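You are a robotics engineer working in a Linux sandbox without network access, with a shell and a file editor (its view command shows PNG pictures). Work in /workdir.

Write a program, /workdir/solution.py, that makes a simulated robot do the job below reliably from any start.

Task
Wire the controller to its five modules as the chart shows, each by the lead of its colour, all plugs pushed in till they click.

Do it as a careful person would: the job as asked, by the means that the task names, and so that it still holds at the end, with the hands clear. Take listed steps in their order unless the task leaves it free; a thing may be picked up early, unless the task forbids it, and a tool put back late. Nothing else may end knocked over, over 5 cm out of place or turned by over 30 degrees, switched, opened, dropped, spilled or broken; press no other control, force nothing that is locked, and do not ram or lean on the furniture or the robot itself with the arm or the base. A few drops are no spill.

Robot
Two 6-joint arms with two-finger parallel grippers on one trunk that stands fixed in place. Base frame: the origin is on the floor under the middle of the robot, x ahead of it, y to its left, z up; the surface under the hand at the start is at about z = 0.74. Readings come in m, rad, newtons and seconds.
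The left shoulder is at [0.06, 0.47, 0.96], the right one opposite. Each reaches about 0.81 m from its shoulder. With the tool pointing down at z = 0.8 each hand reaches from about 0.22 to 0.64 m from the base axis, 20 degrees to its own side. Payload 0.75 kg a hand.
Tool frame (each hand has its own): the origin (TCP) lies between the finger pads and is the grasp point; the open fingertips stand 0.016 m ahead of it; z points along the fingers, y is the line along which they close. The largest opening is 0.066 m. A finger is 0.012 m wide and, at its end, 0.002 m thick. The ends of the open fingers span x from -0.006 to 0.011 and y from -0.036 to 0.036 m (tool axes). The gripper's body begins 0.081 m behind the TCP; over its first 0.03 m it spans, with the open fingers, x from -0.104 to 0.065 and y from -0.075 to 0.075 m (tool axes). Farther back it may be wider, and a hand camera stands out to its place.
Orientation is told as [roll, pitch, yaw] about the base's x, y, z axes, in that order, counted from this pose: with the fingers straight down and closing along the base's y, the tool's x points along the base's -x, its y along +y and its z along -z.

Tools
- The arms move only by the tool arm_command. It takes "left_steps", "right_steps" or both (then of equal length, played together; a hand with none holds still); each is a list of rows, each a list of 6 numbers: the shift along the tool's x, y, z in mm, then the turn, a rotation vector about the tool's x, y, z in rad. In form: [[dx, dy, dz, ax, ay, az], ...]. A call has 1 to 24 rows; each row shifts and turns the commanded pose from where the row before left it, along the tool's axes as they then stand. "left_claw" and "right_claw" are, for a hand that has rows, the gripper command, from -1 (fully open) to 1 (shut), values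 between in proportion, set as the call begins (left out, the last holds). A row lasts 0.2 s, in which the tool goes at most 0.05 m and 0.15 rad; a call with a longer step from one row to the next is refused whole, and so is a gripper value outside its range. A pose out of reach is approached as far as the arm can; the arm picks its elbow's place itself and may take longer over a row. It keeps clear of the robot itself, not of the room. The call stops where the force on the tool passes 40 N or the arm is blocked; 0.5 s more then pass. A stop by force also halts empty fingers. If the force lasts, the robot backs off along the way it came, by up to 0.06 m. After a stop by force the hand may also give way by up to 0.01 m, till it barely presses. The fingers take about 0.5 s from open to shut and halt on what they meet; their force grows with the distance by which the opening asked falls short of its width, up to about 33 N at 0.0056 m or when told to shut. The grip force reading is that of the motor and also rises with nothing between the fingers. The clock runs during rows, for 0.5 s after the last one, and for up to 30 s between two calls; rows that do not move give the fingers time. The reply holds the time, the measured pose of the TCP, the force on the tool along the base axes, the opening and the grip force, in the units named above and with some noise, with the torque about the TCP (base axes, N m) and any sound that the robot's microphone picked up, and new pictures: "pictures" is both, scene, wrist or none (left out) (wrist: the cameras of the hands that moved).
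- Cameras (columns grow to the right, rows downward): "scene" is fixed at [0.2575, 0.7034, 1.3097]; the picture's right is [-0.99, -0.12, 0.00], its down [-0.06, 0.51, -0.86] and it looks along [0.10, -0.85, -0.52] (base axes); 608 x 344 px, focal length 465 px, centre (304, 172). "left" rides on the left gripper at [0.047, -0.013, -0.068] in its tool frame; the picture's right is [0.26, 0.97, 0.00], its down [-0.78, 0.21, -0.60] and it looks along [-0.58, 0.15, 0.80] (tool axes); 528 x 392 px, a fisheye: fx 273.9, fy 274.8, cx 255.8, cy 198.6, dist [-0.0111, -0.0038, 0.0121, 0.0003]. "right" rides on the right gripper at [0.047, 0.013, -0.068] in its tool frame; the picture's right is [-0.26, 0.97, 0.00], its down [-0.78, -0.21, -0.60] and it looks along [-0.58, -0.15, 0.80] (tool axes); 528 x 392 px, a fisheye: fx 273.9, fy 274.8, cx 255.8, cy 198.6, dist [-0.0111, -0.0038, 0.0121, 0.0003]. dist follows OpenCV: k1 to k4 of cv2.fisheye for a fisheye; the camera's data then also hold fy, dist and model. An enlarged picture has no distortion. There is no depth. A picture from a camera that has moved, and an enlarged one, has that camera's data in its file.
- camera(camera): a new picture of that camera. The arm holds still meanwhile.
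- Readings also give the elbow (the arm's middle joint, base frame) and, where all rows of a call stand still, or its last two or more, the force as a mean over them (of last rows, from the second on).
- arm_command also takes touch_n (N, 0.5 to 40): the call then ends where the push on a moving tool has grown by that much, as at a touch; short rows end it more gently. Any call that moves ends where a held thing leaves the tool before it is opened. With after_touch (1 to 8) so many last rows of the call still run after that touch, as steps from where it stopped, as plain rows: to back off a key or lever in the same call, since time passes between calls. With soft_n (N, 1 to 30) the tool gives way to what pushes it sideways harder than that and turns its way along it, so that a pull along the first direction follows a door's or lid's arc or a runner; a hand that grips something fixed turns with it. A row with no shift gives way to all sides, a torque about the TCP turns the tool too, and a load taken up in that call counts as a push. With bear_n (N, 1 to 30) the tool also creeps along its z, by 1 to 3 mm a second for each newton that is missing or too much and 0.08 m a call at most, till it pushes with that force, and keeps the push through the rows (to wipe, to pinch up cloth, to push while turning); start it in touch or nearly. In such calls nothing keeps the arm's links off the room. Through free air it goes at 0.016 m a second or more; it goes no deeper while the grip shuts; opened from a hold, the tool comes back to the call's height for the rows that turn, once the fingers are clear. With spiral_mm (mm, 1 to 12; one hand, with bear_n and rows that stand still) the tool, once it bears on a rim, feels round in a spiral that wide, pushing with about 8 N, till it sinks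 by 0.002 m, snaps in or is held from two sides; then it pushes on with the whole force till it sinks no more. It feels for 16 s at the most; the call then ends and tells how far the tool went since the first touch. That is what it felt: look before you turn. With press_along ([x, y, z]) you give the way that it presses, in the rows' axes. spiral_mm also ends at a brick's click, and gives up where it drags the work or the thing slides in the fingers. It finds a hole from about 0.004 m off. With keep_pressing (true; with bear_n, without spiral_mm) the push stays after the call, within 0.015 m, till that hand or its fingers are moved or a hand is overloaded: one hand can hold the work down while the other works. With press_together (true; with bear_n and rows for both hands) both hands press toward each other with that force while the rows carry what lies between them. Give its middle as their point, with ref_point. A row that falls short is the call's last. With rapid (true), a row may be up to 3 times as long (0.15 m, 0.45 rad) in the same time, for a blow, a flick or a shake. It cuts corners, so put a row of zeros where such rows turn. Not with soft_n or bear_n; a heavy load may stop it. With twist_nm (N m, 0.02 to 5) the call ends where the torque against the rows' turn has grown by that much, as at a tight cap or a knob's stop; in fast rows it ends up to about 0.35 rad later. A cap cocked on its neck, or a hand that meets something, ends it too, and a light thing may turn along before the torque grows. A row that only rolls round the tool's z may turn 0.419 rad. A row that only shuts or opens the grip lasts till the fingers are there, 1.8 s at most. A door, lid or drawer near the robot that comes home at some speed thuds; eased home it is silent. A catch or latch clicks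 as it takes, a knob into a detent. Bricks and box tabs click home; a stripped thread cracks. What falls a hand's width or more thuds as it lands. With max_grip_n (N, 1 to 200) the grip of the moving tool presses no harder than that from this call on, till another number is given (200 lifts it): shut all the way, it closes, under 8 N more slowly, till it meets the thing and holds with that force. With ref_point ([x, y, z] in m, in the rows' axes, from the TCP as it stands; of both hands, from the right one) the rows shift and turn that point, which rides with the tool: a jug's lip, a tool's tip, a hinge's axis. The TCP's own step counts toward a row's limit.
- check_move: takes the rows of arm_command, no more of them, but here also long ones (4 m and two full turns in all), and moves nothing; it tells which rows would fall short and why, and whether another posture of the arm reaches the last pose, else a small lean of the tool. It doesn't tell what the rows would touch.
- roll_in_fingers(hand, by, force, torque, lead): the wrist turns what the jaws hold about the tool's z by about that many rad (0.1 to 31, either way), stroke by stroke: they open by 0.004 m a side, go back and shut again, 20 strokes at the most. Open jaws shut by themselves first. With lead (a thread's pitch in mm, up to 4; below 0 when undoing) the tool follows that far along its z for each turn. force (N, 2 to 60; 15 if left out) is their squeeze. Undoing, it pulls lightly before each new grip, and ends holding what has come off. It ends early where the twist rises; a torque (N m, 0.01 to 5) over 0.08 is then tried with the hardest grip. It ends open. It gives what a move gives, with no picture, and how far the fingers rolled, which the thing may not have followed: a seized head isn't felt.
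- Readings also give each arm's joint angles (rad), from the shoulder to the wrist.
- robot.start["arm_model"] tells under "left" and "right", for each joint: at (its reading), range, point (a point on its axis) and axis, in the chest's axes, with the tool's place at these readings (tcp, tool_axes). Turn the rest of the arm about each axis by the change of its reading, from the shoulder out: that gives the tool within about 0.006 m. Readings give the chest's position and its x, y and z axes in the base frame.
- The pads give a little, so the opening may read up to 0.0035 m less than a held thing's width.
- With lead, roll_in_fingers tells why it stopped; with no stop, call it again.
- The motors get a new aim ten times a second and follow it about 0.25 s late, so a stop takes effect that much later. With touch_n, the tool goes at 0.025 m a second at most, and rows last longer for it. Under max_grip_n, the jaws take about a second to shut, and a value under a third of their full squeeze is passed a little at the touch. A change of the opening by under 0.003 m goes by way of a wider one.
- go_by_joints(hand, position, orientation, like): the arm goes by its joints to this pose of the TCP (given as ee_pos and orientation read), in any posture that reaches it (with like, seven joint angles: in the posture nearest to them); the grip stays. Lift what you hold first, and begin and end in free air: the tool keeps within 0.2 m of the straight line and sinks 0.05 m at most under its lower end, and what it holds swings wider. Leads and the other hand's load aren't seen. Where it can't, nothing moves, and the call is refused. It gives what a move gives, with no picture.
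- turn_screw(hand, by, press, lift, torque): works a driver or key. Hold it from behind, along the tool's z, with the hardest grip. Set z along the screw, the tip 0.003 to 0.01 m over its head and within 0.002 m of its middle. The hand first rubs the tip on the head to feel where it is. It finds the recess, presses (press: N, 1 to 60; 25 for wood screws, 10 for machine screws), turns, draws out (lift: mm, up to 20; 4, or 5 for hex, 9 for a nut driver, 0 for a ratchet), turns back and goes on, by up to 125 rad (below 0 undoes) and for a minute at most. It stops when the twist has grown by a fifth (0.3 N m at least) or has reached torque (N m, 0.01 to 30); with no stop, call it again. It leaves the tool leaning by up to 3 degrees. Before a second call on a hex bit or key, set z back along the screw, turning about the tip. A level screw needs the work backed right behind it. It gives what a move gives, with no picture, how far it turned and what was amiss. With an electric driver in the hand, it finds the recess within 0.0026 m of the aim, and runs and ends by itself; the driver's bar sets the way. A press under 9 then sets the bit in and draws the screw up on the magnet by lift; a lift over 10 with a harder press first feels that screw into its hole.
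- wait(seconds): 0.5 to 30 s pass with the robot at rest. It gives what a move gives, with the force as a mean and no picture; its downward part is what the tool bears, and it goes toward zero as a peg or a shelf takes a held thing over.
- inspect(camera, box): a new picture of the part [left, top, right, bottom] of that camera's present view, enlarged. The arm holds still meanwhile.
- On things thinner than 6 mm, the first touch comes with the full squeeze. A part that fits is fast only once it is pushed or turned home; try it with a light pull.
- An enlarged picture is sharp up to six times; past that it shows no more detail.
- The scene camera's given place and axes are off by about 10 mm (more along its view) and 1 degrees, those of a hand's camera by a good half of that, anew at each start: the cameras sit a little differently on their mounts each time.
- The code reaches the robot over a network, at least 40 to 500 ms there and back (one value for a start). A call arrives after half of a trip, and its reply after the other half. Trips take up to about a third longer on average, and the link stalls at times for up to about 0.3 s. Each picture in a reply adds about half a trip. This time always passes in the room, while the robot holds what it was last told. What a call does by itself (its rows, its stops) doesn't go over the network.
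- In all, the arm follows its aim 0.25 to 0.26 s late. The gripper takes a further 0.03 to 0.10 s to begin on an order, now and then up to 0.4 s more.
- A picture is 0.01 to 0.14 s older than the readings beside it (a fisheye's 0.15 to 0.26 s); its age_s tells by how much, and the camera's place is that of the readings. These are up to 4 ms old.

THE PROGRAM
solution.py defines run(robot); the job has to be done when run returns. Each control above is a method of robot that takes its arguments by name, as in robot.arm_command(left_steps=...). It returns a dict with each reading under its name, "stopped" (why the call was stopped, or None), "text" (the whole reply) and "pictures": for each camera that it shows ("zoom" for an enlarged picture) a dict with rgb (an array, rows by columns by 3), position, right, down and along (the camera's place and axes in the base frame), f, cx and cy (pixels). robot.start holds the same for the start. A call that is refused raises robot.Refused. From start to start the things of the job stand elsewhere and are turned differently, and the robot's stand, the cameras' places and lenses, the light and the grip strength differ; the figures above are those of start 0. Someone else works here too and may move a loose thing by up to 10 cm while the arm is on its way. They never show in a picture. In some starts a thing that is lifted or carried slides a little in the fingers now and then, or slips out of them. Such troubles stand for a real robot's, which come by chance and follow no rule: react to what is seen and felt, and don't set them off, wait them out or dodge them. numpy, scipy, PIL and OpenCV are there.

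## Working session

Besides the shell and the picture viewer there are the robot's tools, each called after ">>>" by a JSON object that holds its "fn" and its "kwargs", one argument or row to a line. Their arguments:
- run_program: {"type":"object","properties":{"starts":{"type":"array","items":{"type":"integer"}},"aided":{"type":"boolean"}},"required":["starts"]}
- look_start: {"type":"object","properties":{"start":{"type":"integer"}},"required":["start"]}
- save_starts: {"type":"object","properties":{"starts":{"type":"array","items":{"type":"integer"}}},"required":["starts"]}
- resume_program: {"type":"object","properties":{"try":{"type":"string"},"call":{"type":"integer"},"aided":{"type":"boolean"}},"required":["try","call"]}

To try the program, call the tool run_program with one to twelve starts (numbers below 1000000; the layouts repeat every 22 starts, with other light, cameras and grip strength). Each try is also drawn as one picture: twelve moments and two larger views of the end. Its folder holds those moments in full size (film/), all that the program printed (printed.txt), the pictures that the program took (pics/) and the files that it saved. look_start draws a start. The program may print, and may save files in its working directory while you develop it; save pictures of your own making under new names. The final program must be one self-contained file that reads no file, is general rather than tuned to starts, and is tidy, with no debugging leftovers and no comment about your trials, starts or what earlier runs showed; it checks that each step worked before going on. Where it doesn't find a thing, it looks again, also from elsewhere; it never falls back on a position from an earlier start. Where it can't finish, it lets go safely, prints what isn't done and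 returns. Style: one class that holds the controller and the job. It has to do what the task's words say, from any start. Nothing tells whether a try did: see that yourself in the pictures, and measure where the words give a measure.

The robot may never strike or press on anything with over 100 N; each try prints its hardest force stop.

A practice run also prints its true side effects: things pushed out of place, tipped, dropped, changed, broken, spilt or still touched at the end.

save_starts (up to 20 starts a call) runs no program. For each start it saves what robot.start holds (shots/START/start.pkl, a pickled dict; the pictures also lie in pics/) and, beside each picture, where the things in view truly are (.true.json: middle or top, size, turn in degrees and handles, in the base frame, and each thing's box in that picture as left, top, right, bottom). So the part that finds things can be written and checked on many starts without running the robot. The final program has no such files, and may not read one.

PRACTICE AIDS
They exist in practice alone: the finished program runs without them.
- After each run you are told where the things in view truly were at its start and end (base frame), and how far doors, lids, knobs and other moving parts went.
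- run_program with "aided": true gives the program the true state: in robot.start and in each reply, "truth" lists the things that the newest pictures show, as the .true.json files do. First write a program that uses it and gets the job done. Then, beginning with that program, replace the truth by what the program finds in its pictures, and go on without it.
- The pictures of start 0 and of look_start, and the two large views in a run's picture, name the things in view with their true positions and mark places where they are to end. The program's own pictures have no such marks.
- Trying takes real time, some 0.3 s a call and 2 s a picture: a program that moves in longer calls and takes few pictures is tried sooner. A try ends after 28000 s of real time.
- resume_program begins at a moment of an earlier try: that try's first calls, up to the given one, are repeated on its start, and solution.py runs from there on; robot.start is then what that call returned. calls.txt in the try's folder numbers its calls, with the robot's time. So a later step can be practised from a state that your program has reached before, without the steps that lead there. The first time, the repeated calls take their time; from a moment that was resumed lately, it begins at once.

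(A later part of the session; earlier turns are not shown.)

```bash
cd /workdir && cat src/b_vision.py
```

```text
# ---------------------------------------------------------------- pictures

def nominal_mount(name):
    side = 1 if name == "left" else -1
    along, right = unit(np.array([-0.577, 0.153 * side, 0.802])), np.array([0.256 * side, 0.967, 0])
    right = unit(right - along * (right @ along))
    return pose(np.c_[right, np.cross(along, right), along], [0.0476, -0.0127 * side, -0.0678])


def project(view, points):
    """Pixels of points in the camera's frame."""
    x, y, z = np.moveaxis(points, -1, 0)
    if view.dist is None:
        scale = 1 / np.maximum(z, 1e-3)
    else:
        radius = np.hypot(x, y) + 1e-9
        angle = np.arctan2(radius, z)
        scale = angle * np.polyval([*view.dist[::-1], 1], angle ** 2) / radius
    return np.stack([view.cx + view.f * x * scale, view.cy + view.fy * y * scale], -1)


def pixel_rays(view):
    height, width = view.rgb.shape[:2]
    u, v = np.meshgrid((np.arange(width) - view.cx) / view.f, (np.arange(height) - view.cy) / view.fy)
    if view.dist is None:
        return unit(np.dstack([u, v, np.ones_like(u)]))
    radius, angles = np.hypot(u, v) + 1e-9, np.linspace(0, 1.5, 200)
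    angle = np.interp(radius, angles * np.polyval([*view.dist[::-1], 1], angles ** 2), angles)
    return np.dstack([u / radius * np.sin(angle), v / radius * np.sin(angle), np.cos(angle)])


def sample(image, pixels):
    flat = pixels.reshape(-1, 2).astype(np.float32)
    padded = np.vstack([flat, np.zeros((-len(flat) % 1024, 2), np.float32)]).reshape(-1, 1024, 2)
    values = cv2.remap(image, padded, None, cv2.INTER_LINEAR, borderMode=cv2.BORDER_REPLICATE)
    return values.reshape(-1, *image.shape[2:])[:len(flat)].reshape(*pixels.shape[:-1], *image.shape[2:])


def visible(view, pixels, margin=2):
    size = np.array(view.rgb.shape[1::-1]) - 1
    return np.all((pixels > margin) & (pixels < size - margin), -1) & (sample(view.hidden, pixels) == 0)


def read_map(view, name, points, unseen):
    """The share of one colour class where points of the bench frame appear."""
    pixels = project(view, apply(inv(view.camera), points))
    return np.where(visible(view, pixels), sample(view.maps[name], pixels), unseen)


def edge_line(start, end, count, outward):
    """Edge samples (given in mm): each a point, a second one along the edge and a third one outward."""
    start, end = np.array(start, float), np.array(end, float)
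    points = start + np.outer((np.arange(count) + 0.5) / count, end - start)
    return np.stack([points, points + 0.2 * unit(end - start), points + 0.2 * unit(np.array(outward))], 1) * MM


def find_edges(view, samples, colours, reach):
    """Looks across each sample for the nearest strong drop of its colour: found, visible, where, normal."""
    pixels = project(view, samples)
    centre, along = pixels[:, 0], unit(pixels[:, 1] - pixels[:, 0])
    normal = np.c_[along[:, 1], -along[:, 0]]
    normal *= np.sign(((pixels[:, 2] - centre) * normal).sum(1))[:, None]
    offsets, blur = np.arange(-reach - 1, reach + 2.0), max(1.0, reach / 8)
    strip = sample(cv2.GaussianBlur(view.rgb, (0, 0), blur), centre[:, None] + offsets[:, None] * normal[:, None])
    value = (strip * colours[:, None]).sum(2)
    drop = (value[:, :-2] - value[:, 2:]) / (strip.mean((1, 2))[:, None] + 20) * blur
    peak = (drop[:, 1:-1] >= drop[:, :-2]) & (drop[:, 1:-1] >= drop[:, 2:])
    best = np.argmax(peak * drop[:, 1:-1] * np.exp(-(offsets[2:-2] / reach) ** 2), 1)
    before, top, after = (drop[np.arange(len(best)), best + k] for k in range(3))
    offset = offsets[best + 2] + 0.5 * (before - after) / np.minimum(before - 2 * top + after, -1e-6)
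    seen = visible(view, centre, reach / 2 + 2) & (samples[:, 0, 2] > 0)
    return seen & (top >= np.maximum(before, after)) & (top > 0.03), seen, centre + normal * offset[:, None], normal


def fit_edges(models, spread, reaches, sigma=1.0):
    """Fits six pose numbers, zero at first and of the given spread, to edges in pictures.

    Each model is (view, function from the numbers to edge samples in the camera's frame, edge colours).
    """
    x = np.zeros(6)
    for reach in reaches:
        edges = [find_edges(view, outline(x), colours, max(3, int(reach))) for view, outline, colours in models]
        found, seen, where, normal = (np.concatenate(part) for part in zip(*edges))

        def misses(y):
            pixels = np.concatenate([project(view, outline(y)[:, 0]) for view, outline, _ in models])
            return np.where(found, ((pixels - where) * normal).sum(1), 1e3)

        miss, step = misses(x), np.zeros(6)
        jacobian = np.stack([(misses(x + d) - miss) / 0.01 for d in np.diag(spread * 0.01)], 1)
        for scale in np.geomspace(max(reach, sigma), max(sigma, reach / 5), 6):
            weighted = jacobian.T / (2 * scale * (1 + ((miss + jacobian @ step) / scale) ** 2)) ** 2
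            information = weighted @ jacobian + np.eye(6)
            step = -np.linalg.solve(information, weighted @ miss + x / spread)
        x = x + step * spread
    on_edge = abs(miss + jacobian @ step) < 1.5 * sigma
    return Record(x=x, covariance=inv(information) * np.outer(spread, spread), on_edge=on_edge,
                  hits=on_edge.sum(), share=on_edge.sum() / max(1, seen.sum()))


# ---------------------------------------------------------------- the fingers

def finger_lines(opening, side):
    """A finger's tip edge, front edge and outer rear edge in the tool's frame (mm)."""
    w = opening / 2 / MM
    lines = [((3.5, w - 0.08, 16.09), (-2.15, w - 0.17, 15.91), 8, (0, 0, 1)),
             ((-2.15, w - 0.17, 15.91), (-13.06, w + 2.88, -14), 14, (-1, 0, 0)),
             ((7.4, w + 2.2, 16), (13.57, w + 14.99, -14), 14, (1, 0.3, 0.5))]
    flip = np.array([1, side, 1])
    return [(start * flip, end * flip, count, outward * flip) for start, end, count, outward in lines]


def fit_mount(views, mount):
    """Where the camera sits on the hand, from the fingers' outlines."""
    def model(view):
        edges = np.concatenate([edge_line(*line) for side in (-1, 1) for line in finger_lines(view.opening, side)])
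        return view, lambda x: apply(inv(nudged(mount, x)), edges), np.tile(-GREY, (len(edges), 1))

    fit = fit_edges([model(view) for view in views], np.repeat([6 * MM, 0.007], 3), (40, 30, 20, 12, 6, 4))
    fit.mount = nudged(mount, fit.x)
    return fit


def search_mount(views, mount):
    """The best fit of the camera's place from first guesses around the given one, the nearest first."""
    fits = []
    for offset in sorted(itertools.product((0, -8, 8, -16, 16), repeat=3), key=norm):
        fits.append(fit_mount(views, shifted(mount, np.array(offset) * MM)))
        if fits[-1].share > 0.85:
            break
    return max(fits, key=lambda fit: fit.hits)


def finger_mask(view, mount):
    """The pixels that show a finger or lie outside the lens's circle."""
    hidden = view.rays[..., 2] < np.cos(1.07)
    flat = view.rays[..., :2] / np.maximum(view.rays[..., 2:], 0.1)
    for side in (-1, 1):
        _, front, rear = finger_lines(view.opening, side)
        inner = rear[0] - side * 2 * Y, rear[1] - side * 11.7 * Y
        corners = apply(inv(mount), np.array([front[:2], rear[:2], inner]) * MM)
        tips, roots = np.moveaxis(corners[..., :2] / corners[..., 2:], 1, 0)
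        sides = ConvexHull(np.vstack([tips, tips + 12 * (roots - tips)])).equations
        hidden |= np.all(flat @ sides[:, :2].T + sides[:, 2] < 0.007, -1)
    return hidden.astype(np.uint8)


# ---------------------------------------------------------------- the modules

def is_port(name):
    return name.startswith(("IN", "OUT"))


def face_edges():
    """Edge samples of the holes, the controller's panels and the feet, with their colours and names."""
    parts, angles = [], (np.arange(12) + 0.5) * np.pi / 6
    radial = np.c_[0 * angles, np.cos(angles), np.sin(angles)]
    for name, y in SOCKETS.items():
        rim = socket_place(name) / MM + 3.2 * radial
        parts.append((np.stack([rim, rim + 0.2 * np.cross(X, radial), rim + 0.2 * radial], 1) * MM, -GREY, name))
        if is_port(name):
            for side, z in ((-1, 21.9), (1, 78.1)):
                border = y + side * 18.5
                parts.append((edge_line((0, border, 21.9), (0, border, 78.1), 7, side * Y), GREY, "panel"))
                parts.append((edge_line((0, y - 18.5, z), (0, y + 18.5, z), 6, side * Z), GREY, "panel"))
            parts.append((edge_line((0, y - 20, -0.2), (0, y + 20, -0.2), 5, -Z), -GREY, "foot"))
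        else:
            parts.append((edge_line((0, y - 22, 1.4), (0, y + 22, 1.4), 8, -Z), (1, 0, -0.4), "foot"))
    samples, colours, names = zip(*parts)
    counts = [len(part) for part in samples]
    return np.concatenate(samples), np.repeat(colours, counts, 0), np.repeat(names, counts)


def fit_faces(view, camera, spread, reaches, socket=""):
    """The camera's pose in the bench frame, from the edges on the modules' faces; a named hole counts thrice."""
    edges = face_edges()
    samples, colours, names = (np.repeat(part, np.where(edges[2] == socket, 3, 1), 0) for part in edges)
    model = view, lambda x: apply(inv(swung(camera, x)), samples), colours
    fit = fit_edges([model], np.repeat(spread, 3), np.array(reaches) * view.f / 274)
    fit.camera, fit.hole_hits = swung(camera, fit.x), np.sum(names[fit.on_edge] == socket) / 3
    return fit


def find_hole(view, name):
    """How far from its expected place on the face a socket's hole appears; None if it is not seen."""
    steps = np.arange(-17, 17.1, 0.5) * MM
    spots = steps[None, :, None] * Y + steps[:, None, None] * Z
    pixels = project(view, apply(inv(view.camera), socket_place(name) + spots))
    seen = visible(view, pixels).astype(np.float32)
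    light = np.log(sample(cv2.GaussianBlur(view.rgb, (0, 0), 1.5), pixels).mean(2) + 6)
    radius, parts = norm(spots[22:-22, 22:-22], axis=2) / MM, []
    for area in (radius < 2.7, (radius > 3.8) & (radius < 5.5)):
        share, total, square = (cv2.filter2D(seen * light ** k, -1, area / area.sum()) for k in range(3))
        mean = total / (share + 1e-3)
        parts.append((share, mean, np.sqrt(np.maximum(square / (share + 1e-3) - mean ** 2, 0))))
    (inner, dark, spotted), (outer, bright, uneven) = parts
    score = (bright - dark - spotted - uneven) * ramp(np.minimum(inner, outer), 0.3, 0.6)
    score *= norm(spots, axis=2) < 11 * MM
    return spots[np.unravel_index(np.argmax(score), score.shape)] if score.max() > 0.35 else None


def tones(rgb):
    """Brightness, warmth and greenness; light and colour cast only add to them."""
    red, green, blue = np.moveaxis(np.log(rgb + 6.0), -1, 0)
    return np.stack([(red + green + blue) / 3, red - blue, green - (red + blue) / 2], -1)


def search_faces(view, span):
    """Finds the row of modules by its colours, up to span to either side of where it is expected."""
    y, z = (grid.ravel() for grid in np.meshgrid(np.arange(-298, 243, 6.0), np.arange(-18, 76, 6.0)))
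    paint = np.where(z[:, None] < 2, (90, 120, 150), (35, 40, 50))
    for name, middle in SOCKETS.items():
        if is_port(name):
            paint[(abs(y - middle) < 20.1) & (z > 22)] = (100, 150, 115) if name[0] == "I" else (160, 130, 100)
        else:
            paint[(abs(y - middle) < 28) & (z > 2)] = (140, 143, 145)
    points, stress = np.c_[0 * y, y, z] * MM, (0.4, 1, 2)
    image = (tones(cv2.GaussianBlur(view.rgb, (0, 0), view.f / 140)) * stress).astype(np.float32)
    slides, guesses = np.arange(-span, span, 0.006), []
    for pitch, roll in itertools.product(np.radians(np.arange(-8, 8.1, 1.6)), np.radians(np.arange(-7.5, 7.6, 3))):
        camera = swung(view.camera, np.array([0, 0, 0, roll, pitch, 0]))
        seen = apply(inv(camera), points - slides[:, None, None] * Y)
        pixels = project(view, seen)
        weight = (visible(view, pixels) / (norm(seen, axis=-1) + 0.1) ** 2 + 1e-9)[..., None]
        a, b = ((v - (v * weight).sum(1, keepdims=True) / weight.sum(1, keepdims=True)) * np.sqrt(weight)
                for v in (sample(image, pixels), tones(paint) * stress))
        match = (a * b).sum((1, 2)) / (norm(a, axis=(1, 2)) * norm(b, axis=(1, 2)) + 1e-9)
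        match *= np.minimum(1, (weight > 1e-6).sum((1, 2)) / 250)
        guesses += [(score, slide, camera) for score, slide in zip(match, slides)]
    fits = []
    while guesses and len(fits) < 4:
        _, slide, camera = max(guesses, key=lambda guess: guess[0])
        guesses = [guess for guess in guesses if abs(guess[1] - slide) > 0.013]
        fit = Record(camera=shifted(camera, slide * Y))
        for reaches in ((12, 12, 10, 8, 6), (10, 8, 6, 4), (6, 4, 3)):
            fit = fit_faces(view, fit.camera, (12 * MM, 0.05), reaches)
        fits.append(fit)
    return max(fits, key=lambda fit: fit.hits * fit.share ** 2)


# ---------------------------------------------------------------- the leads

def classify(view):
    """Gives the view a map for the bare bench and for each lead's colour, judged against the bench."""
    rgb = cv2.GaussianBlur(view.rgb, (0, 0), max(0.7, view.f / 400))
    light, warm, green = np.moveaxis(tones(rgb), -1, 0)
    rays, eye = view.rays @ view.camera[:3, :3].T, view.camera[:3, 3]
    x, y, _ = np.moveaxis(eye + rays * eye[2] / np.maximum(-rays[..., 2:], 1e-3), -1, 0)
    shown = view.hidden == 0
    on_bench = shown & (abs(x + 0.163) < 0.158) & (abs(y + 0.04) < 0.32)
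    if on_bench.sum() < 500:
        on_bench = shown
    bare = on_bench & (abs(warm - np.percentile(warm[on_bench], 25)) < 0.1)
    warm, green = warm - np.median(warm[bare]), green - np.median(green[bare])
    dull = ramp(abs(green), 0.2, 0.1)
    bench = ramp(abs(warm), 0.2, 0.1) * dull
    weight, size = cv2.erode(bench * on_bench, np.ones((3, 3))) + 1e-6 * on_bench, (int(view.f / 9) | 1,) * 2
    total, count = (cv2.blur(cv2.blur(v, size), size) for v in (light * weight, weight))
    light = light - total / (count + 1e-12)
    grey = ramp(warm, 0.08, 0.2) * ramp(warm, 0.8, 0.6) * dull
    very_dark = dull * ramp(warm, 0.7, 0.5) * ramp(light, -0.6, -0.9)
    maps = {"green": ramp(green, 0.15, 0.35) * ramp(warm, 0.7, 0.5),
            "yellow": ramp(warm, 0.6, 1.0) * ramp(green, 0, 0.15),
            "red": ramp(warm, 0.5, 0.8) * ramp(green, -0.1, -0.25),
            "white": grey * ramp(light, 0, 0.25),
            "black": np.maximum(grey * ramp(light, -0.05, -0.35), very_dark),
            "bench": bench}
    view.maps = {name: image.astype(np.float32) for name, image in maps.items()}
    view.bench = np.median(rgb[bare], 0)


def plug_likeness(view, colour, centres, axes):
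    """How well plugs with these centres and axes match the colour maps, 1 at best."""
    facing = view.camera[:3, 3] - centres
    facing = unit(facing - axes * (facing * axes).sum(-1, keepdims=True))
    frames = np.stack([axes, np.cross(axes, facing), facing], -2)

    def share(lengths, widths, radius=0, name=colour, unseen=0.3):
        spots = [(s, t, np.sqrt(max(radius ** 2 - t * t, 0))) for s in lengths for t in widths]
        values = read_map(view, name, centres[:, None] + np.array(spots) * MM @ frames, unseen)
        return values.reshape(-1, len(lengths), len(widths))

    body = share((-13, -9, -4, 0, 4), (-5, 0, 5), 7.5, unseen=0.1).mean((1, 2))
    cone = share((-18, -21, -24, -27), (0,), 2).mean((1, 2))
    cable = share((-31, -35, -39), (-3, 0, 3)).max(2).mean(1)
    collar = 1 - (share((9, 12), (-3, 0, 3), 7, "bench") + 0.5 * share((9, 12), (-3, 0, 3), 7)).mean((1, 2))
    beside = share((-12, -8, -4, 0, 4), (-10.5, 10.5)).mean((1, 2))
    neck = share((-21, -24, -27), (-7, 7)).mean((1, 2))
    ahead = share((29, 33, 37), (-2, 2)).mean((1, 2))
    return (3 * body + cone + cable + collar - 1.5 * beside - neck - ahead) / 6


def find_plugs(view, colour):
    """The plugs of one colour that lie on the bench in this view, scored by their colours and their outline."""
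    points, eye = CELLS + PLUG_RADIUS * Z, view.camera[:3, 3]
    near = norm(points - eye, axis=-1) < 2 * eye[2]
    blobs = cv2.GaussianBlur(read_map(view, colour, points, 0) * near, (0, 0), 4.5 * MM / CELL)
    blobs *= cv2.GaussianBlur(read_map(view, "bench", points, 0.5), (0, 0), 20 * MM / CELL) > 0.2
    steps = np.arange(-4.5, 4.6, 1.5) * MM
    dx, dy, yaw = (grid.ravel() for grid in np.meshgrid(steps, steps, np.radians(np.arange(-180, 180, 10))))
    axes, guesses = np.c_[np.cos(yaw), np.sin(yaw), 0 * yaw], []
    while blobs.max() > 0.5 and len(guesses) < 24:
        peak = points[np.unravel_index(np.argmax(blobs), blobs.shape)]
        blobs[norm(points - peak, axis=-1) < 13 * MM] = 0
        centres = peak + np.c_[dx, dy, 0 * dx] + 5 * MM * axes
        scores = plug_likeness(view, colour, centres, axes)
        best = np.argmax(scores)
        guesses.append((scores[best], lying(*centres[best, :2], yaw[best])))
    plugs = []
    for likeness, frame in guesses:
        if likeness > 0.55:
            fit = fit_plug(view, frame, colour, ON_BENCH)
            plugs.append(Record(colour=colour, frame=levelled(fit.frame), score=(likeness + fit.hits / 50) / 2))
    return distinct([plug for plug in plugs if plug.score > 0.5 and plug.frame[0, 3] < -0.006])


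def distinct(plugs):
    """The plugs from best to worst, less those that overlap a better one."""
    kept, body = [], np.outer([-20, -10, 0, 10], X * MM)
    for plug in sorted(plugs, key=lambda plug: -plug.score):
        if all(norm(apply(plug.frame, body)[:, None] - apply(other.frame, body), axis=-1).min() > 10 * MM
               for other in kept):
            kept.append(plug)
    return kept


def plug_outline(plug):
    """Edge samples of a plug posed in the camera's frame, and their kinds: body, band, nose."""
    centre, axis = plug[:3, 3], plug[:3, 0]
    facing = axis * (centre @ axis) - centre
    distance, facing = max(norm(facing) / MM, 8), unit(facing)

    def spots(s, radius, angle):
        ring = np.outer(np.cos(angle), facing) + np.outer(np.sin(angle), np.cross(axis, facing))
        return centre + (np.outer(s, axis) + np.reshape(radius, (-1, 1)) * ring) * MM

    parts, body, cone = [], ((-12, 5), (7.3, 7.3), 9), ((-18, -24), (4, 3.1), 4)
    for side, (ends, radii, count) in itertools.product((-1, 1), (body, cone)):
        s, radius = np.linspace(*ends, count), np.linspace(*radii, count)
        angle, slope = side * np.arccos(radius / distance), np.diff(radii) / np.diff(ends)
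        parts.append((spots(s, radius, angle), spots(s + 0.2, radius + 0.2 * slope, angle),
                      spots(s, radius + 0.2, angle), [0] * count))
    flanks = np.outer([-1, 1], np.linspace(0, 0.45, 4)) + [[-0.45], [0.45]]
    for s, radius, angle, kind in ((6.1, 7.1, np.linspace(-1.1, 1.1, 11), 1), (14.5, 6.8, flanks.ravel(), 2),
                                   (-14.8, 6.9, np.pi + (flanks + [[-0.5], [0.5]]).ravel(), 0)):
        parts.append((spots(s, radius, angle), spots(s, radius, angle + 0.02),
                      spots(s + 0.2 * np.sign(s), radius, angle), [kind] * len(angle)))
    *points, kinds = (np.concatenate(part) for part in zip(*parts))
    return np.stack(points, 1), kinds


def fit_plug(view, frame, colour, spread):
    """Refines a plug's pose by its outline."""
    paint, seen = np.array(PAINT[colour], float), inv(view.camera) @ frame
    body = unit(paint if colour == "black" else paint - paint.mean())
    colours = np.array([body, unit(GREY) if colour == "white" else body, unit(X - Z)]) / view.balance
    model = view, lambda x: plug_outline(nudged(seen, x))[0], colours[plug_outline(seen)[1]]
    scale = view.f * MM / norm(seen[:3, 3])
    fit = fit_edges([model], np.array(spread), scale * np.array([6, 4.5, 3.5, 2.5, 1.5, 1]), max(1, 0.3 * scale))
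    fit.frame = nudged(frame, fit.x)
    return fit


def cable_over(view, frame):
    """The share of a plug's body that shows another colour than most of it."""
    s, angle = (grid.reshape(-1, 1) for grid in np.meshgrid(np.arange(-13, 4.1), np.linspace(-0.8, 0.8, 13)))
    centre, axis = (inv(view.camera) @ frame)[:3, [3, 0]].T
    facing = unit(axis * (centre @ axis) - centre)
    ring = np.cos(angle) * facing + np.sin(angle) * np.cross(axis, facing)
    pixels = project(view, centre + (s * axis + 7.3 * ring) * MM)
    pixels = pixels[sample(cv2.dilate(view.hidden, np.ones((13, 13))), pixels) == 0]
    if len(pixels) < 20:
        return 0.0
    rgb = sample(cv2.GaussianBlur(view.rgb, (0, 0), 2), pixels) + 4
    usual = np.median(rgb, 0)
    return np.mean((norm(unit(rgb) - unit(usual), axis=1) > 0.3) | (abs(np.log(rgb.sum(1) / usual.sum())) > 1.3))
```

```bash
cd /workdir && sed -n 1,340p src/c_job.py
```

```text
# ---------------------------------------------------------------- the job

class Wiring:
    """Drives the arms and works through the chart. A step that fails raises RuntimeError."""

    def __init__(self, robot):
        self.robot, start = robot, robot.start
        self.arms = [make_arm(name, start["arm_model"][name], np.array(start["chest position"]))
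                     for name in ("left", "right")]
        self.troubles = RuntimeError, robot.Refused
        self.seated, self.loose, self.top_view = set(), [], {}
        self.heard, self.setbacks = Counter(), Counter()
        self.landings = {colour: [] for colour in CHART}
        self.colour, self.in_doubt, self.to_press = None, False, []
        self.read(start)
        for arm in self.arms:
            arm.aim = arm.q

    # ---- moving

    def read(self, reply):
        for arm in self.arms:
            if f"{arm.name}_ee_pos" in reply:
                rotation = Rotation.from_euler("xyz", reply[f"{arm.name}_orientation"]).as_matrix() @ FINGERS_DOWN
                joints = np.array(reply[f"{arm.name}_joint angles"])[JOINTS]
                arm.q = inverse(arm, pose(rotation, reply[f"{arm.name}_ee_pos"]), joints)[0]
                arm.opening = reply[f"{arm.name}_opening"]
        sounds = {sound: str(reply.get("heard")).count(sound) for sound in ("snap", "pop")}
        self.heard.update(sounds)
        self.in_doubt |= sounds["pop"] > 0
        return reply

    def command(self, arm, rows, opening=None):
        claw = {} if opening is None else {f"{arm.name}_claw": 1 - 2 * opening / FULL_OPENING}
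        for first in range(0, len(rows), 24):
            reply = self.read(self.robot.arm_command(**{f"{arm.name}_steps": rows[first:first + 24]}, **claw))
            if reply["stopped"]:
                arm.aim = arm.q
                raise RuntimeError(reply["stopped"])

    def glide(self, arm, goal, pace, least=0.0, opening=None, load=0.0):
        """One straight move of the tool; each joint that has to turn first takes up its friction."""
        target, miss = inverse(arm, goal, arm.q, arm.errors)
        if miss > 3 * MM or np.any(np.clip(target, *arm.limits.T) != target):
            target = posture(arm, goal, bend=0.2)
        if target is None:
            raise RuntimeError("a pose is out of reach")
        levers = norm(forward(arm, arm.q)[1][:3], axis=0) + 0.03
        sense = np.sign(target - arm.q) * (abs(target - arm.q) * levers > least)
        sag, band = friction(arm, arm.q)
        start = arm.aim if np.any(load) else arm.q + sag + sense * band
        sag, band = friction(arm, target)
        end = np.where(sense, target, arm.q) + sag + sense * band + load
        rows = rows_between(arm, arm.aim, start) + rows_between(arm, start, end, pace) + [STILL]
        arm.aim = end
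        self.command(arm, rows, opening)
        return sense

    def move(self, arm, goal, tolerance=0.0, opening=None):
        """Takes the tool to a pose in the bench frame; with a tolerance, slowly and till it is there."""
        pace = SLOW if tolerance else STEADY if arm.opening < 0.02 else FAST
        for _ in range(4 if tolerance else 1):
            sense = self.glide(arm, goal, pace, 0.3 * tolerance, opening)
            if goal[2, 3] > 0.025:
                refine_friction(arm, sense)
            left = gap(self.tool(arm), goal)
            if norm(left[:3]) < tolerance and norm(left[3:]) < 0.02:
                return

    def bear(self, arm, goal, force):
        """A short move in which the soft joints also put this force on the held plug's pin, along the sockets."""
        wrench = np.r_[X, np.cross(goal[:3, :3] @ apply(arm.held, PIN_TIP), X)]
        yielding = forward(arm, arm.q)[1].T @ wrench / STIFFNESS * [0.6, 1, 1, 1, 1, 1]
        self.glide(arm, goal, SLOW, load=np.clip(force * yielding, -0.12, 0.12))

    def relax(self, arm):
        """Takes all push off the hand."""
        aim, arm.aim = arm.aim, arm.q + friction(arm, arm.q)[0]
        self.command(arm, rows_between(arm, aim, arm.aim, STEADY))

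    def tool(self, arm):
        return forward(arm, arm.q, arm.errors)[0]

    def rise(self, arm):
        tool = self.tool(arm)
        if tool[2, 3] < CARRY_HEIGHT - 0.02:
            self.move(arm, shifted(tool, (CARRY_HEIGHT - tool[2, 3]) * Z))

    def rest(self, arm):
        """Parks the arm high at its own side, which also makes its commanded pose exactly known."""
        if not arm.resting:
            self.rise(arm)
            place = [0.3, 0.38 * arm.side, 1.05]
            aim = inverse(arm, pose(FINGERS_DOWN, place), EASY_POSTURE)[0]
            try:
                self.read(self.robot.go_by_joints(hand=arm.name, position=place, orientation=[0, 0, 0],
                                                  like=np.insert(aim, 2, 0).tolist()))
                arm.aim = aim
            except self.robot.Refused:
                self.move(arm, pose(FINGERS_DOWN, arm.errors[9:] + place))
            arm.resting = True

    def travel(self, arm, goal, opening=None):
        """Up, across and down to the goal, with the other arm out of the way."""
        for other in self.arms:
            if other is not arm:
                self.rest(other)
        arm.resting = False
        self.rise(arm)
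        if goal[2, 3] < CARRY_HEIGHT - 0.02:
            self.move(arm, shifted(goal, (CARRY_HEIGHT - goal[2, 3]) * Z), opening=opening)
        self.move(arm, goal, opening=opening)

    def set_fingers(self, arm, opening):
        self.command(arm, [STILL] * 4, opening)

    # ---- looking

    def look(self, arm, box=None):
        reply = self.robot.inspect(camera=arm.name, box=box) if box else self.robot.camera(camera=arm.name)
        picture = self.read(reply)["pictures"]["zoom" if box else arm.name]
        view = Record(rgb=picture["rgb"].astype(np.float32), f=picture["f"], fy=picture.get("fy", picture["f"]),
                      cx=picture["cx"], cy=picture["cy"], dist=picture.get("dist"), opening=arm.opening,
                      balance=arm.balance, camera=self.tool(arm) @ arm.mount)
        view.rays = pixel_rays(view)
        view.hidden = finger_mask(view, arm.mount)
        return view

    def learn(self, arm, fit):
        """Improves the arm's model with a sighting of the modules, if that is a clear one."""
        unlikely = len(arm.sightings) > 3 and norm(gap(self.tool(arm) @ arm.mount, fit.camera)[:3]) > 10 * MM
        if fit.hits < 60 or fit.share < 0.7 or unlikely:
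            return False
        arm.sightings = arm.sightings[-19:] + [(arm.q, fit.camera, fit.covariance)]
        arm.errors = estimate_errors(arm)
        return True

    def find_mount(self, arm):
        """Finds the camera's place on the hand from two pictures of the fingers."""
        for x, y in ((0.3, 0.12), (0.34, 0.04), (0.3, 0.2)):
            self.travel(arm, pose(FINGERS_DOWN, arm.errors[9:] + [x, y * arm.side, 0.92]), opening=FULL_OPENING)
            views = [self.look(arm, [110, 10, 430, 330])]
            self.set_fingers(arm, FULL_OPENING / 2)
            views.append(self.look(arm, [150, 50, 390, 290]))
            for view in views:
                view.hidden[:] = 0
            fit = search_mount(views, arm.mount)
            if fit.share > 0.75:
                return fit.mount
        raise RuntimeError("the fingers do not show clearly")

    def calibrate(self, arm):
        """Finds the hand's place before the modules."""
        arm.mount = self.find_mount(arm)
        for x, y, z in ((0.33, 0.08, 0.88), (0.36, 0, 0.86), (0.3, 0.15, 0.9), (0.36, 0.12, 0.92)):
            place = arm.errors[9:] + [x, y + 0.03 * (arm.side - 1), z]
            self.travel(arm, pose(tilted(35), place), opening=FULL_OPENING)
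            fit = search_faces(self.look(arm), 0.16)
            if fit.hits > 110 and fit.share > 0.8 and self.learn(arm, fit):
                return
        raise RuntimeError("the modules were not found")

    def sight(self, arm):
        """A picture whose camera pose is corrected by the modules in it, where they show clearly."""
        view = self.look(arm)
        fit = max((fit_faces(view, view.camera, (8 * MM, 0.03), reaches)
                   for reaches in ((12, 10, 8, 6, 4, 3), (6, 6, 4, 3))), key=lambda fit: fit.hits)
        if fit.share < 0.7:
            fit = search_faces(view, 0.02)
        if self.learn(arm, fit):
            view.camera = fit.camera
        return view

    def nearer_arm(self, y):
        return self.arms[int(y < self.arms[0].errors[10])]

    def survey(self):
        """Looks along the whole bench for the loose plugs and for free room; from other places after a setback."""
        x, aside = ((-0.21, 0), (-0.24, 0.045), (-0.18, -0.045))[self.setbacks[self.colour] % 3]
        found, nearest = [], np.full(CELLS.shape[:2], np.inf)
        self.top_view = dict.fromkeys(["bench", *CHART], 0)
        for y in np.add(STATIONS[::-1] if self.arms[0].resting else STATIONS, aside):
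            arm = self.nearer_arm(y)
            self.travel(arm, pose(tilted(-3), [x, y, 0.2]), opening=FULL_OPENING)
            view = self.sight(arm)
            classify(view)
            arm.balance = view.bench / view.bench.mean()
            found += [plug for colour in CHART if self.open_sockets(colour) for plug in find_plugs(view, colour)]
            maps = {name: read_map(view, name, CELLS + 2 * MM * Z, -1) for name in self.top_view}
            distance = np.where(maps["bench"] < 0, np.inf, norm(CELLS - view.camera[:3, 3], axis=-1))
            self.top_view = {name: np.where(distance < nearest, maps[name], self.top_view[name]) for name in maps}
            nearest = np.minimum(distance, nearest)
        self.loose = []
        for colour in CHART:
            plugs = distinct([plug for plug in found if plug.colour == colour])[:len(self.open_sockets(colour))]
            self.loose += [plug for plug in plugs if plug.score > 0.72] or plugs

    def check_sockets(self):
        """Strikes off the plugs that have come out; gives those that sit in their socket without being home."""
        names, plugs = sorted(SOCKETS, key=SOCKETS.get), {}
        for pair in zip(names[::2], names[1::2]):
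            y = np.mean([SOCKETS[name] for name in pair]) * MM
            arm = self.nearer_arm(y)
            self.travel(arm, pose(tilted(10), [-0.1, y - 0.01 * arm.side, 0.1]), opening=FULL_OPENING)
            camera = self.sight(arm).camera
            view = self.look(arm, HOVER_BOX)
            view.camera = camera
            for colour, name in itertools.product(CHART, pair):
                if name in CHART[colour]:
                    fit = max((fit_plug(view, at_socket(name, out * MM), colour, IN_SOCKET) for out in (-10, -6, -2)),
                              key=lambda fit: fit.hits)
                    out = apply(fit.frame, PIN_TIP - PIN_LENGTH * X) @ -X if fit.share > 0.5 else 3 * MM
                    plugs[name] = Record(colour=colour, frame=levelled(fit.frame), out=out, share=fit.share,
                                         there=find_hole(view, name) is None)
        self.seated = {name for name in self.seated if plugs[name].there and plugs[name].out < 4 * MM}
        while len(self.seated) > max(0, self.heard["snap"] - self.heard["pop"]):
            self.seated.remove(max(self.seated, key=lambda name: plugs[name].out))
        return [plug for name, plug in plugs.items() if plug.there and plug.share > 0.5 and name not in self.seated]

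    def open_sockets(self, colour):
        return [name for name in CHART[colour] if name not in self.seated]

    def look_at_grip(self, arm):
        """Measures where the held plug sits in the fingers; gives the picture, with the plug masked out."""
        view, tool = self.look(arm, GRIP_BOX), self.tool(arm)
        guesses = ((0, 0, 0), (4, 0, 0), (-4, 0, 0), (0, -5, 0), (0, 0, 0.25), (0, 0, -0.25))
        frames = [nudged(tool @ arm.held, np.array([x * MM, 0, z * MM, 0, pitch, 0])) for x, z, pitch in guesses]
        fits = [fit_plug(view, frame, arm.plug.colour, IN_HAND) for frame in frames]
        best = max(fits, key=lambda fit: fit.hits + 2 * (fit is fits[0]))
        if arm.opening < 0.009 or best.hits < 12 or best.share < 0.52:
            raise RuntimeError("the plug does not sit in the fingers as it should")
        arm.held = inv(tool) @ best.frame
        if cable_over(view, best.frame) > 0.055:
            raise RuntimeError("a cable has caught on the plug")
        outline = project(view, plug_outline(inv(view.camera) @ best.frame)[0][:, 0])
        cv2.fillConvexPoly(view.hidden, cv2.convexHull(outline.astype(np.int32)), 1)
        return view

    # ---- handling a plug

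    def hover(self, arm, plug, grip):
        """Brings the open fingers over a plug, following it if it lies elsewhere now; gives its pose."""
        frame = plug.frame
        self.travel(arm, shifted(frame, HOVER * Z) @ inv(grip), opening=GRIP_OPENING)
        for _ in range(3 if frame[2, 3] < SOCKET_HEIGHT / 2 else 0):
            view = self.look(arm, HOVER_BOX)
            classify(view)
            found = [other.frame for other in find_plugs(view, plug.colour)]
            if not found:
                raise RuntimeError("the plug is not where it was seen")
            seen = min(found, key=lambda other: norm(gap(other, frame) * [1, 1, 0, 0, 0, 0.02]))
            off, frame = gap(frame, seen), seen
            if norm(off[:2]) < 0.015 and abs(off[5]) < 0.4:
                break
            self.approach(arm, frame, grip, HOVER)
        return frame

    def approach(self, arm, frame, grip, height, tolerance=0.0):
        if not self.can_hold(arm, frame, grip, bend=0.4):
            raise RuntimeError("the plug is out of reach")
        self.move(arm, shifted(frame, height * Z) @ inv(grip), tolerance)

    def back_out(self, arm, frame, distance):
        """Draws what is gripped backward along the plug's line, out from under whatever lies across its nose."""
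        grip = inv(self.tool(arm)) @ frame
        for part in (1, 0.6, 0.3):
            back = shifted(frame, -part * distance * frame[:3, 0])
            if back[0, 3] > -0.3 and -0.33 < back[1, 3] < 0.27 and self.can_hold(arm, back, grip, bend=0.4):
                self.glide(arm, shifted(back, MM * Z) @ inv(grip), 2 * SLOW)
                return

    def take_hold(self, arm, plug, grip):
        """Closes the fingers on a plug's body; gives the plug's pose."""
        frame = self.hover(arm, plug, grip)
        self.approach(arm, frame, grip, 13 * MM, 2 * MM)
        fit = fit_plug(self.look(arm, GRIP_BOX), frame, plug.colour, ON_BENCH)
        if fit.hits < 10:
            raise RuntimeError("the plug is not under the fingers")
        if fit.share > 0.5:
            frame = levelled(fit.frame)
        self.approach(arm, frame, grip, 0, 1.5 * MM)
        self.set_fingers(arm, 0)
        arm.held = grip
        return frame

    def check_hold(self, arm):
        if not 0.011 < arm.opening < 0.0155:
            raise RuntimeError("the fingers did not close on the plug alone")

    def pick(self, arm, plug, grip):
        """Grips a plug and lifts it."""
        frame = self.take_hold(arm, plug, grip)
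        if arm.opening > 0.009:
            self.back_out(arm, frame, 0.03)
        self.check_hold(arm)
        arm.plug = plug
        self.rise(arm)
        self.look_at_grip(arm)

    def pull_out(self, plug):
        """Draws a plug that cannot be picked up into the open, by the cone behind its body."""
        arm, grip = self.choose_grip(plug.frame, (20, 35, 0, 50, -20), CONE)
        frame = self.hover(arm, plug, grip)
        self.approach(arm, frame, grip, 0, 2 * MM)
        self.set_fingers(arm, 0)
        self.back_out(arm, frame, 0.05)
        self.let_go(arm)

    def unplug(self, plug):
        """Draws a plug out of its socket and lays it down, to be gripped afresh."""
        along = 0 if self.grips(plug.frame, TILTS[:4], 0) else BODY
        arm, grip = self.choose_grip(plug.frame, TILTS, along, self.setbacks[plug.colour] % 4)
        self.pick(arm, plug, grip)
        self.put_back(arm)

    def draw_clear(self, arm, plug, landing, goal):
        """Lifts the held plug till its lead hangs free of all others, and lets the far plug down on the landing."""
        x, y, _ = np.mean([plug.frame[:3, 3], *self.partner(plug)], 0) - 0.1 * plug.frame[:3, 0]
        foot = np.array([np.clip(x, -0.18, -0.12), y + arm.side * max(across(arm, y) - 0.03, 0), 0])
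        way = [foot + height * Z for height in np.linspace(0.18, HANGING_HEIGHT, 4)]
        over = under_hand(arm, landing)
        aside = arm.side * max(arm.side * (goal[1, 3] - over[1]), 0.12)
        way += [over + [-back, part * aside, height] for back, part, height in DESCENT]
        for place in way:
            tool = aloft(arm, place)
            if tool is None:
                raise RuntimeError("the lead cannot be lifted clear")
            self.move(arm, tool)

    def lay_down(self, arm, spot):
        """Comes down along the plug's own line, so that the cable trails behind it."""
        above = shifted(spot, 0.07 * Z - 0.035 * spot[:3, 0])
        if not self.can_hold(arm, above, arm.held, 0.3):
            above = shifted(spot, 0.07 * Z)
        self.travel(arm, above @ inv(arm.held))
        self.move(arm, shifted(spot, 1.5 * MM * Z) @ inv(arm.held), 3 * MM)
        self.let_go(arm)
```

```bash
cd /workdir && sed -n 341,660p src/c_job.py
```

```text
    def let_go(self, arm):
        arm.plug = None
        self.set_fingers(arm, GRIP_OPENING)
        self.rise(arm)

    def insert(self, arm, name):
        """Lines the held plug up by sight and pushes it in till it clicks."""
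        roll = self.roll_for(arm, name, arm.held)
        if roll is None:
            raise RuntimeError("the socket is out of reach with this grip")
        correction = self.find_socket(arm, name, roll)
        for aside, above in ((0.3, 0), (0.3, 0), (0.3, 1.2), (0.3, -1.2), (-1.2, 0), (1.8, 0)):
            goal = shifted(at_socket(name, STANDOFF, roll), np.array([0, aside * arm.side, above]) * MM)
            correction = self.line_up(arm, name, goal, correction)
            lined_up = correction @ goal @ inv(arm.held)
            if self.push(arm, lined_up):
                self.seated.add(name)
                self.leave_seated(arm, roll)
                return
            self.relax(arm)
            self.glide(arm, shifted(lined_up, -8 * MM * X), SLOW)
        raise RuntimeError("the plug did not click")

    def find_socket(self, arm, name, roll):
        """Looks for the hole past the held plug; gives the correction from true places to the arm's own reckoning."""
        self.travel(arm, shifted(at_socket(name, 0.02, roll), -3 * MM * arm.side * Y) @ inv(arm.held))
        camera = self.sight(arm).camera
        correction = self.tool(arm) @ arm.mount @ inv(camera)
        for aside, above in ((-6, -5), (4, -5), (-3, 6), (-3, 0)):
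            better = self.measure_socket(arm, name, correction)
            if better is not None:
                return better
            offset = np.array([0, aside * arm.side, above]) * MM
            self.move(arm, correction @ shifted(at_socket(name, 0.015, roll), offset) @ inv(arm.held))
        raise RuntimeError("the socket is not in sight")

    def measure_socket(self, arm, name, correction):
        view = self.look_at_grip(arm)
        if not 0.17 < arm.held[2, 0] < 0.68:
            raise RuntimeError("the plug has swivelled in the fingers")
        reckoned, view.camera = view.camera, inv(correction) @ view.camera
        offset = find_hole(view, name)
        if offset is None:
            return None
        fit = fit_faces(view, shifted(view.camera, -offset), (2 * MM, 0.006), (3, 2), name)
        return reckoned @ inv(fit.camera) if fit.hole_hits >= 5 else None

    def line_up(self, arm, name, goal, correction):
        """Brings the held plug to the goal, looking again after each move; gives the newest correction."""
        for _ in range(4):
            self.move(arm, correction @ goal @ inv(arm.held), 1 * MM)
            better = self.measure_socket(arm, name, correction)
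            correction = correction if better is None else better
            plug = inv(correction) @ self.tool(arm) @ arm.held
            off = apply(plug, PIN_TIP) - apply(goal, PIN_TIP)
            if abs(off[0]) < 2.5 * MM and norm(off[1:]) < 1.2 * MM and norm(gap(plug, goal)[3:]) < 0.05:
                return correction
        if norm(off[1:]) > 3 * MM:
            raise RuntimeError("something holds the plug back")
        return correction

    def push(self, arm, lined_up):
        """Feeds the plug in along its line, pressing harder only while it goes deeper; tells whether it clicked."""
        snaps, tip, steer = self.heard["snap"], apply(arm.held, PIN_TIP), np.zeros(3)
        self.glide(arm, shifted(lined_up, (STANDOFF + 4 * MM) * X), SLOW / 2)
        for force, depth in PUSHES:
            way = apply(self.tool(arm), tip) - apply(lined_up, tip)
            if self.heard["snap"] > snaps or way[0] < STANDOFF + depth * MM or norm(way[1:]) > 5 * MM:
                break
            steer = np.clip(steer - 0.6 * way * [0, 1, 1], -3 * MM, 3 * MM)
            self.bear(arm, shifted(lined_up, (way[0] + 4 * MM) * X + steer), force)
        return self.heard["snap"] > snaps

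    def leave_seated(self, arm, roll=0.0):
        """Presses a plug that has clicked to the bottom of its socket, and takes the hand away."""
        arm.plug = None
        self.bear(arm, shifted(self.tool(arm), 3 * MM * X), HOME_FORCE)
        self.relax(arm)
        self.set_fingers(arm, GRIP_OPENING)
        self.glide(arm, shifted(self.tool(arm), turn(roll * X) @ [-4 * MM, 0, 0.03]), 2 * SLOW)

    def press_home(self, name):
        """Presses a seated plug once more, since a tug at its lead may have eased it back without a sound."""
        colour = next(colour for colour in CHART if name in CHART[colour])
        plug = Record(colour=colour, frame=at_socket(name, MM - PIN_LENGTH))
        arm, grip = self.choose_grip(plug.frame, TILTS, BODY, PRESS_TRIES - 1 - self.to_press.count(name))
        self.take_hold(arm, plug, grip)
        self.check_hold(arm)
        self.bear(arm, shifted(self.tool(arm), 3 * MM * X), 0.6 * HOME_FORCE)
        self.leave_seated(arm)
        self.to_press = [other for other in self.to_press if other != name]

    # ---- planning

    def can_hold(self, arm, frame, grip, bend=0.65):
        """Whether the hand can come down to this plug and lift it."""
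        tool = frame @ inv(grip)
        others = [name for name in self.seated if norm(socket_place(name) - frame[:3, 3]) > 0.028]
        return (all(hand_is_clear(shifted(tool, height * Z), others) for height in (0, 0.015, 0.03))
                and all(posture(arm, shifted(tool, height * Z), bend) is not None
                        for height in (0, CARRY_HEIGHT - tool[2, 3])))

    def roll_for(self, arm, name, grip):
        """The least lean with which the arm reaches a socket on its own side, if possible with the elbow well bent."""
        if across(arm, SOCKETS[name] * MM) > 0.022:
            return None
        choices = itertools.product((1.0, 0.85, 0.65), np.radians([0, -12, -24]) * arm.side)
        return next((roll for bend, roll in choices
                     if self.can_hold(arm, at_socket(name, -PIN_LENGTH, roll), grip, bend)), None)

    def grips(self, frame, tilts, along=BODY):
        arms = sorted(self.arms, key=lambda arm: arm is not self.nearer_arm(frame[1, 3]))
        ways = [(arm, grip_frame(tilt, along)) for tilt in tilts for arm in arms]
        return [(arm, grip) for arm, grip in ways if self.can_hold(arm, frame, grip)]

    def choose_grip(self, frame, tilts, along, tries=0):
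        """The best arm and grip for a plug, or a later one after so many tries."""
        ways = self.grips(frame, tilts, along)
        if not ways:
            raise RuntimeError("the plug is out of reach")
        return ways[tries % len(ways)]

    def partner(self, plug):
        """Where the other end of a plug's lead is, as a list of one place or none."""
        return ([socket_place(name) for name in CHART[plug.colour] if name in self.seated]
                + [other.frame[:3, 3] for other in self.loose if other.colour == plug.colour and other is not plug])[:1]

    def spots(self, colour, name, partner, cost):
        """Places to lay a plug, best first: cheap, roomy, near its partner and on the way to its socket."""
        points = SPOTS[:, None] + PLUG_LINE[:, :1] * SPOT_AXES[:, None]
        bare = (self.top_view["bench"] > 0.4) | (cv2.dilate(self.top_view[colour], np.ones((3, 3))) > 0.3)
        room = cv2.distanceTransform(bare.astype(np.uint8), cv2.DIST_L2, 3) * CELL
        cost += 0.1 * ramp(sample(room, (points[:, 1:-1, 1::-1] - CELLS[0, 0, 1::-1]) / CELL).min(1), 0.03, 0.002)
        for other in self.loose:
            if other.colour != colour:
                distance = norm(points[:, :, None, :2] - apply(other.frame, PLUG_LINE)[:, :2], axis=-1).min((1, 2))
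                cost += 0.3 * ramp(distance, 0.05, 0.016)
        for place in partner:
            distance = norm(SPOTS - place, axis=1)
            cost += 2 * np.maximum(distance - 0.3, 0) + 5 * np.maximum(0.07 - distance, 0)
        if name:
            taker = self.nearer_arm(SOCKETS[name] * MM)
            cost += 0.45 * abs(SPOTS[:, 1] - SOCKETS[name] * MM)
            cost += 10 * np.maximum(overreach(taker, SPOTS, SPOT_AXES, grip_frame(20)) + 0.02, 0)
        return (lying(*SPOTS[best, :2], SPOT_YAWS[best]) for best in np.argsort(cost)[:1500])

    def free_spot(self, colour, origin, arm, grip, name, partner):
        """Where to lay a plug that comes from the origin, so that its cable trails behind it."""
        trail = SPOTS - apply(origin, -0.17 * X)
        cost = (0.4 * norm(SPOTS - origin[:3, 3], axis=1) + 0.4 * np.maximum(0.17 - norm(trail, axis=1), 0)
                + 0.12 * (1 - (unit(trail) * SPOT_AXES).sum(1)) + 0.01 * abs(SPOT_YAWS)
                + 10 * np.maximum(overreach(arm, SPOTS, SPOT_AXES, grip), 0))
        for spot in self.spots(colour, name, partner, cost):
            if self.can_hold(arm, spot, grip) and (not name or any(
                    way.direct for way in self.ways(spot, [name], TILTS[:2]))):
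                return spot
        raise RuntimeError("there is no room for the plug")

    def landing(self, colour, arm, partner):
        """Where to let down the far plug of a hanging lead: toward the other arm, on the way to its socket."""
        x, y, _ = SPOTS.T
        cost = (0.6 * abs(x + 0.13) + 10 * np.maximum(x + 0.125, 0) + 1.5 * np.maximum(-0.18 - x, 0)
                + 2 * np.maximum(abs(y + 0.03) - 0.24, 0) + 10 * np.maximum(across(arm, y) - 0.035, 0)
                + 10 * abs(SPOT_YAWS))
        for earlier in self.landings[colour]:
            cost += 0.1 * ramp(norm(SPOTS - earlier[:3, 3], axis=1), 0.05, 0)
        for place in partner:
            cost += 2 * np.maximum(0.07 - arm.side * (place[1] - y), 0)
        for spot in self.spots(colour, CHART[colour][arm.side < 0], partner, cost):
            if aloft(arm, under_hand(arm, spot) + HANGING_HEIGHT * Z) is not None:
                return spot
        raise RuntimeError("there is no room for the lead")

    def ways(self, frame, sockets, tilts=TILTS):
        """Ways to grip a plug, each with the socket on that arm's side; only the direct ones, if there are any."""
        ways = [Record(arm=arm, grip=grip, socket=sockets[-1 if arm.side > 0 else 0])
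                for arm, grip in self.grips(frame, tilts)]
        for way in ways:
            way.direct = 0.2 < way.grip[2, 0] < 0.5 and self.roll_for(way.arm, way.socket, way.grip) is not None
        return [way for way in ways if way.direct] or ways

    def next_colour(self):
        """The lead to work on: one that is begun, else the first of the order in which the fewest plugs get covered."""
        left = [colour for colour in CHART if self.open_sockets(colour)]
        covered = [(plug.colour, colour) for plug in self.loose for colour in left
                   if in_loop(colour, apply(plug.frame, PLUG_LINE))]

        def trouble(order):
            ranks = [(len(self.open_sockets(colour)), self.setbacks[colour] // 2, colour != self.colour)
                     for colour in order]
            return ranks, sum(order.index(over) < order.index(under) for under, over in covered)

        return min(itertools.permutations(left), key=trouble)[0]

    def next_plug(self, colour):
        """The plug of this lead that is clearest and easiest to take; after a setback, the other one."""
        def ease(plug):
            ways = self.ways(plug.frame, self.open_sockets(colour))
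            return 3 * plug.score + max((way.direct - abs(way.grip[2, 0] - 0.34) for way in ways), default=-2)

        plugs = sorted((plug for plug in self.loose if plug.colour == colour), key=ease, reverse=True)
        if not plugs:
            self.in_doubt |= self.setbacks[colour] % 4 == 1
            raise RuntimeError(f"no {colour} plug was found")
        return plugs[self.setbacks[colour] % len(plugs)]

    def handle(self, plug):
        """Puts a plug into a socket of its lead or, failing that, where the next attempt is easier."""
        colour, sockets = plug.colour, self.open_sockets(plug.colour)
        ways = self.ways(plug.frame, sockets)
        if not ways or self.setbacks[colour] % 4 == 2:
            self.pull_out(plug)
            self.setbacks[colour] += 1
            return
        way = ways[self.setbacks[colour] // len(sockets) % len(ways)]
        arm, goal = way.arm, at_socket(way.socket, 0)
        if len(sockets) == 1:
            if not way.direct:
                goal = self.free_spot(colour, plug.frame, arm, way.grip, way.socket, self.partner(plug))
            self.pick(arm, plug, way.grip)
        else:
            landing = self.landing(colour, arm, [goal[:3, 3]] if way.direct else [])
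            if not way.direct:
                beside = lying(-0.13, landing[1, 3] + 0.09 * arm.side, 0)
                goal = self.free_spot(colour, beside, arm, way.grip, None, [landing[:3, 3]])
            self.pick(arm, plug, way.grip)
            self.landings[colour].append(landing)
            self.draw_clear(arm, plug, landing, goal)
        if way.direct:
            self.insert(arm, way.socket)
            self.setbacks[colour] = 0
        else:
            self.lay_down(arm, goal)

    def advance(self):
        """One step of the job."""
        if self.in_doubt:
            strays = self.check_sockets()
            self.in_doubt = bool(strays)
            if strays:
                self.colour = strays[0].colour
                self.unplug(strays[0])
        elif len(self.seated) < len(SOCKETS):
            self.to_press = list(SOCKETS) * PRESS_TRIES
            self.wire()
        else:
            self.press_home(self.to_press.pop(0))

    def wire(self):
        """Surveys the bench and handles one plug."""
        self.survey()
        colour = self.colour = self.next_colour()
        if len(self.open_sockets(colour)) == 1 and self.setbacks[colour] > 3:
            # The loose end cannot be had: the lead is unplugged and lifted out afresh.
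            self.seated -= set(CHART[colour])
            self.setbacks[colour], self.in_doubt = 0, True
        else:
            self.handle(self.next_plug(colour))
            self.in_doubt |= len(self.seated) == len(SOCKETS)

    def put_back(self, arm):
        """Lays the held plug down in a free place."""
        if apply(self.tool(arm) @ arm.held, PIN_TIP)[0] > -8 * MM and self.tool(arm)[2, 3] > 0.025:
            self.move(arm, shifted(self.tool(arm), -0.025 * X))
        level = levelled(self.tool(arm) @ arm.held)
        arm.held = inv(self.tool(arm)) @ level
        origin = shifted(level, min(-0.13 - level[0, 3], 0) * X)
        self.lay_down(arm, self.free_spot(arm.plug.colour, origin, arm, arm.held, None, self.partner(arm.plug)))

    def clear_hands(self):
        """Lays down what a hand still holds, and parks the hands; each step is tried whatever became of the last."""
        for arm in self.arms:
            steps = [self.put_back] if arm.plug and arm.opening > 0.009 else []
            for step in steps + ([] if arm.resting else [self.let_go, self.rest]):
                with contextlib.suppress(*self.troubles):
                    step(arm)

    def attempt(self, step):
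        """Runs one step; if it fails, says why and clears the hands."""
        try:
            step()
        except self.troubles as reason:
            print(f"Setback: {reason}")
            self.setbacks[self.colour] += 1
            self.in_doubt |= len(self.seated) == len(SOCKETS)
            self.clear_hands()

    def ready(self):
        return all(arm.sightings for arm in self.arms)

    def prepare(self):
        for arm in self.arms:
            self.rest(arm)
        for arm in self.arms:
            if not arm.sightings:
                self.calibrate(arm)

    def done(self):
        return len(self.seated) == len(SOCKETS) and not self.in_doubt and not self.to_press

    def work(self):
        for _ in range(3):
            if not self.ready():
                self.attempt(self.prepare)
        for _ in range(MOST_STEPS):
            if self.ready() and not self.done():
                self.attempt(self.advance)
        self.clear_hands()
        missing = ", ".join(f"{name} ({colour})" for colour in CHART for name in self.open_sockets(colour))
        print("All ten plugs have clicked in." if self.done() else f"Not done: {missing or 'the last check'}.")


def run(robot):
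    Wiring(robot).work()
```

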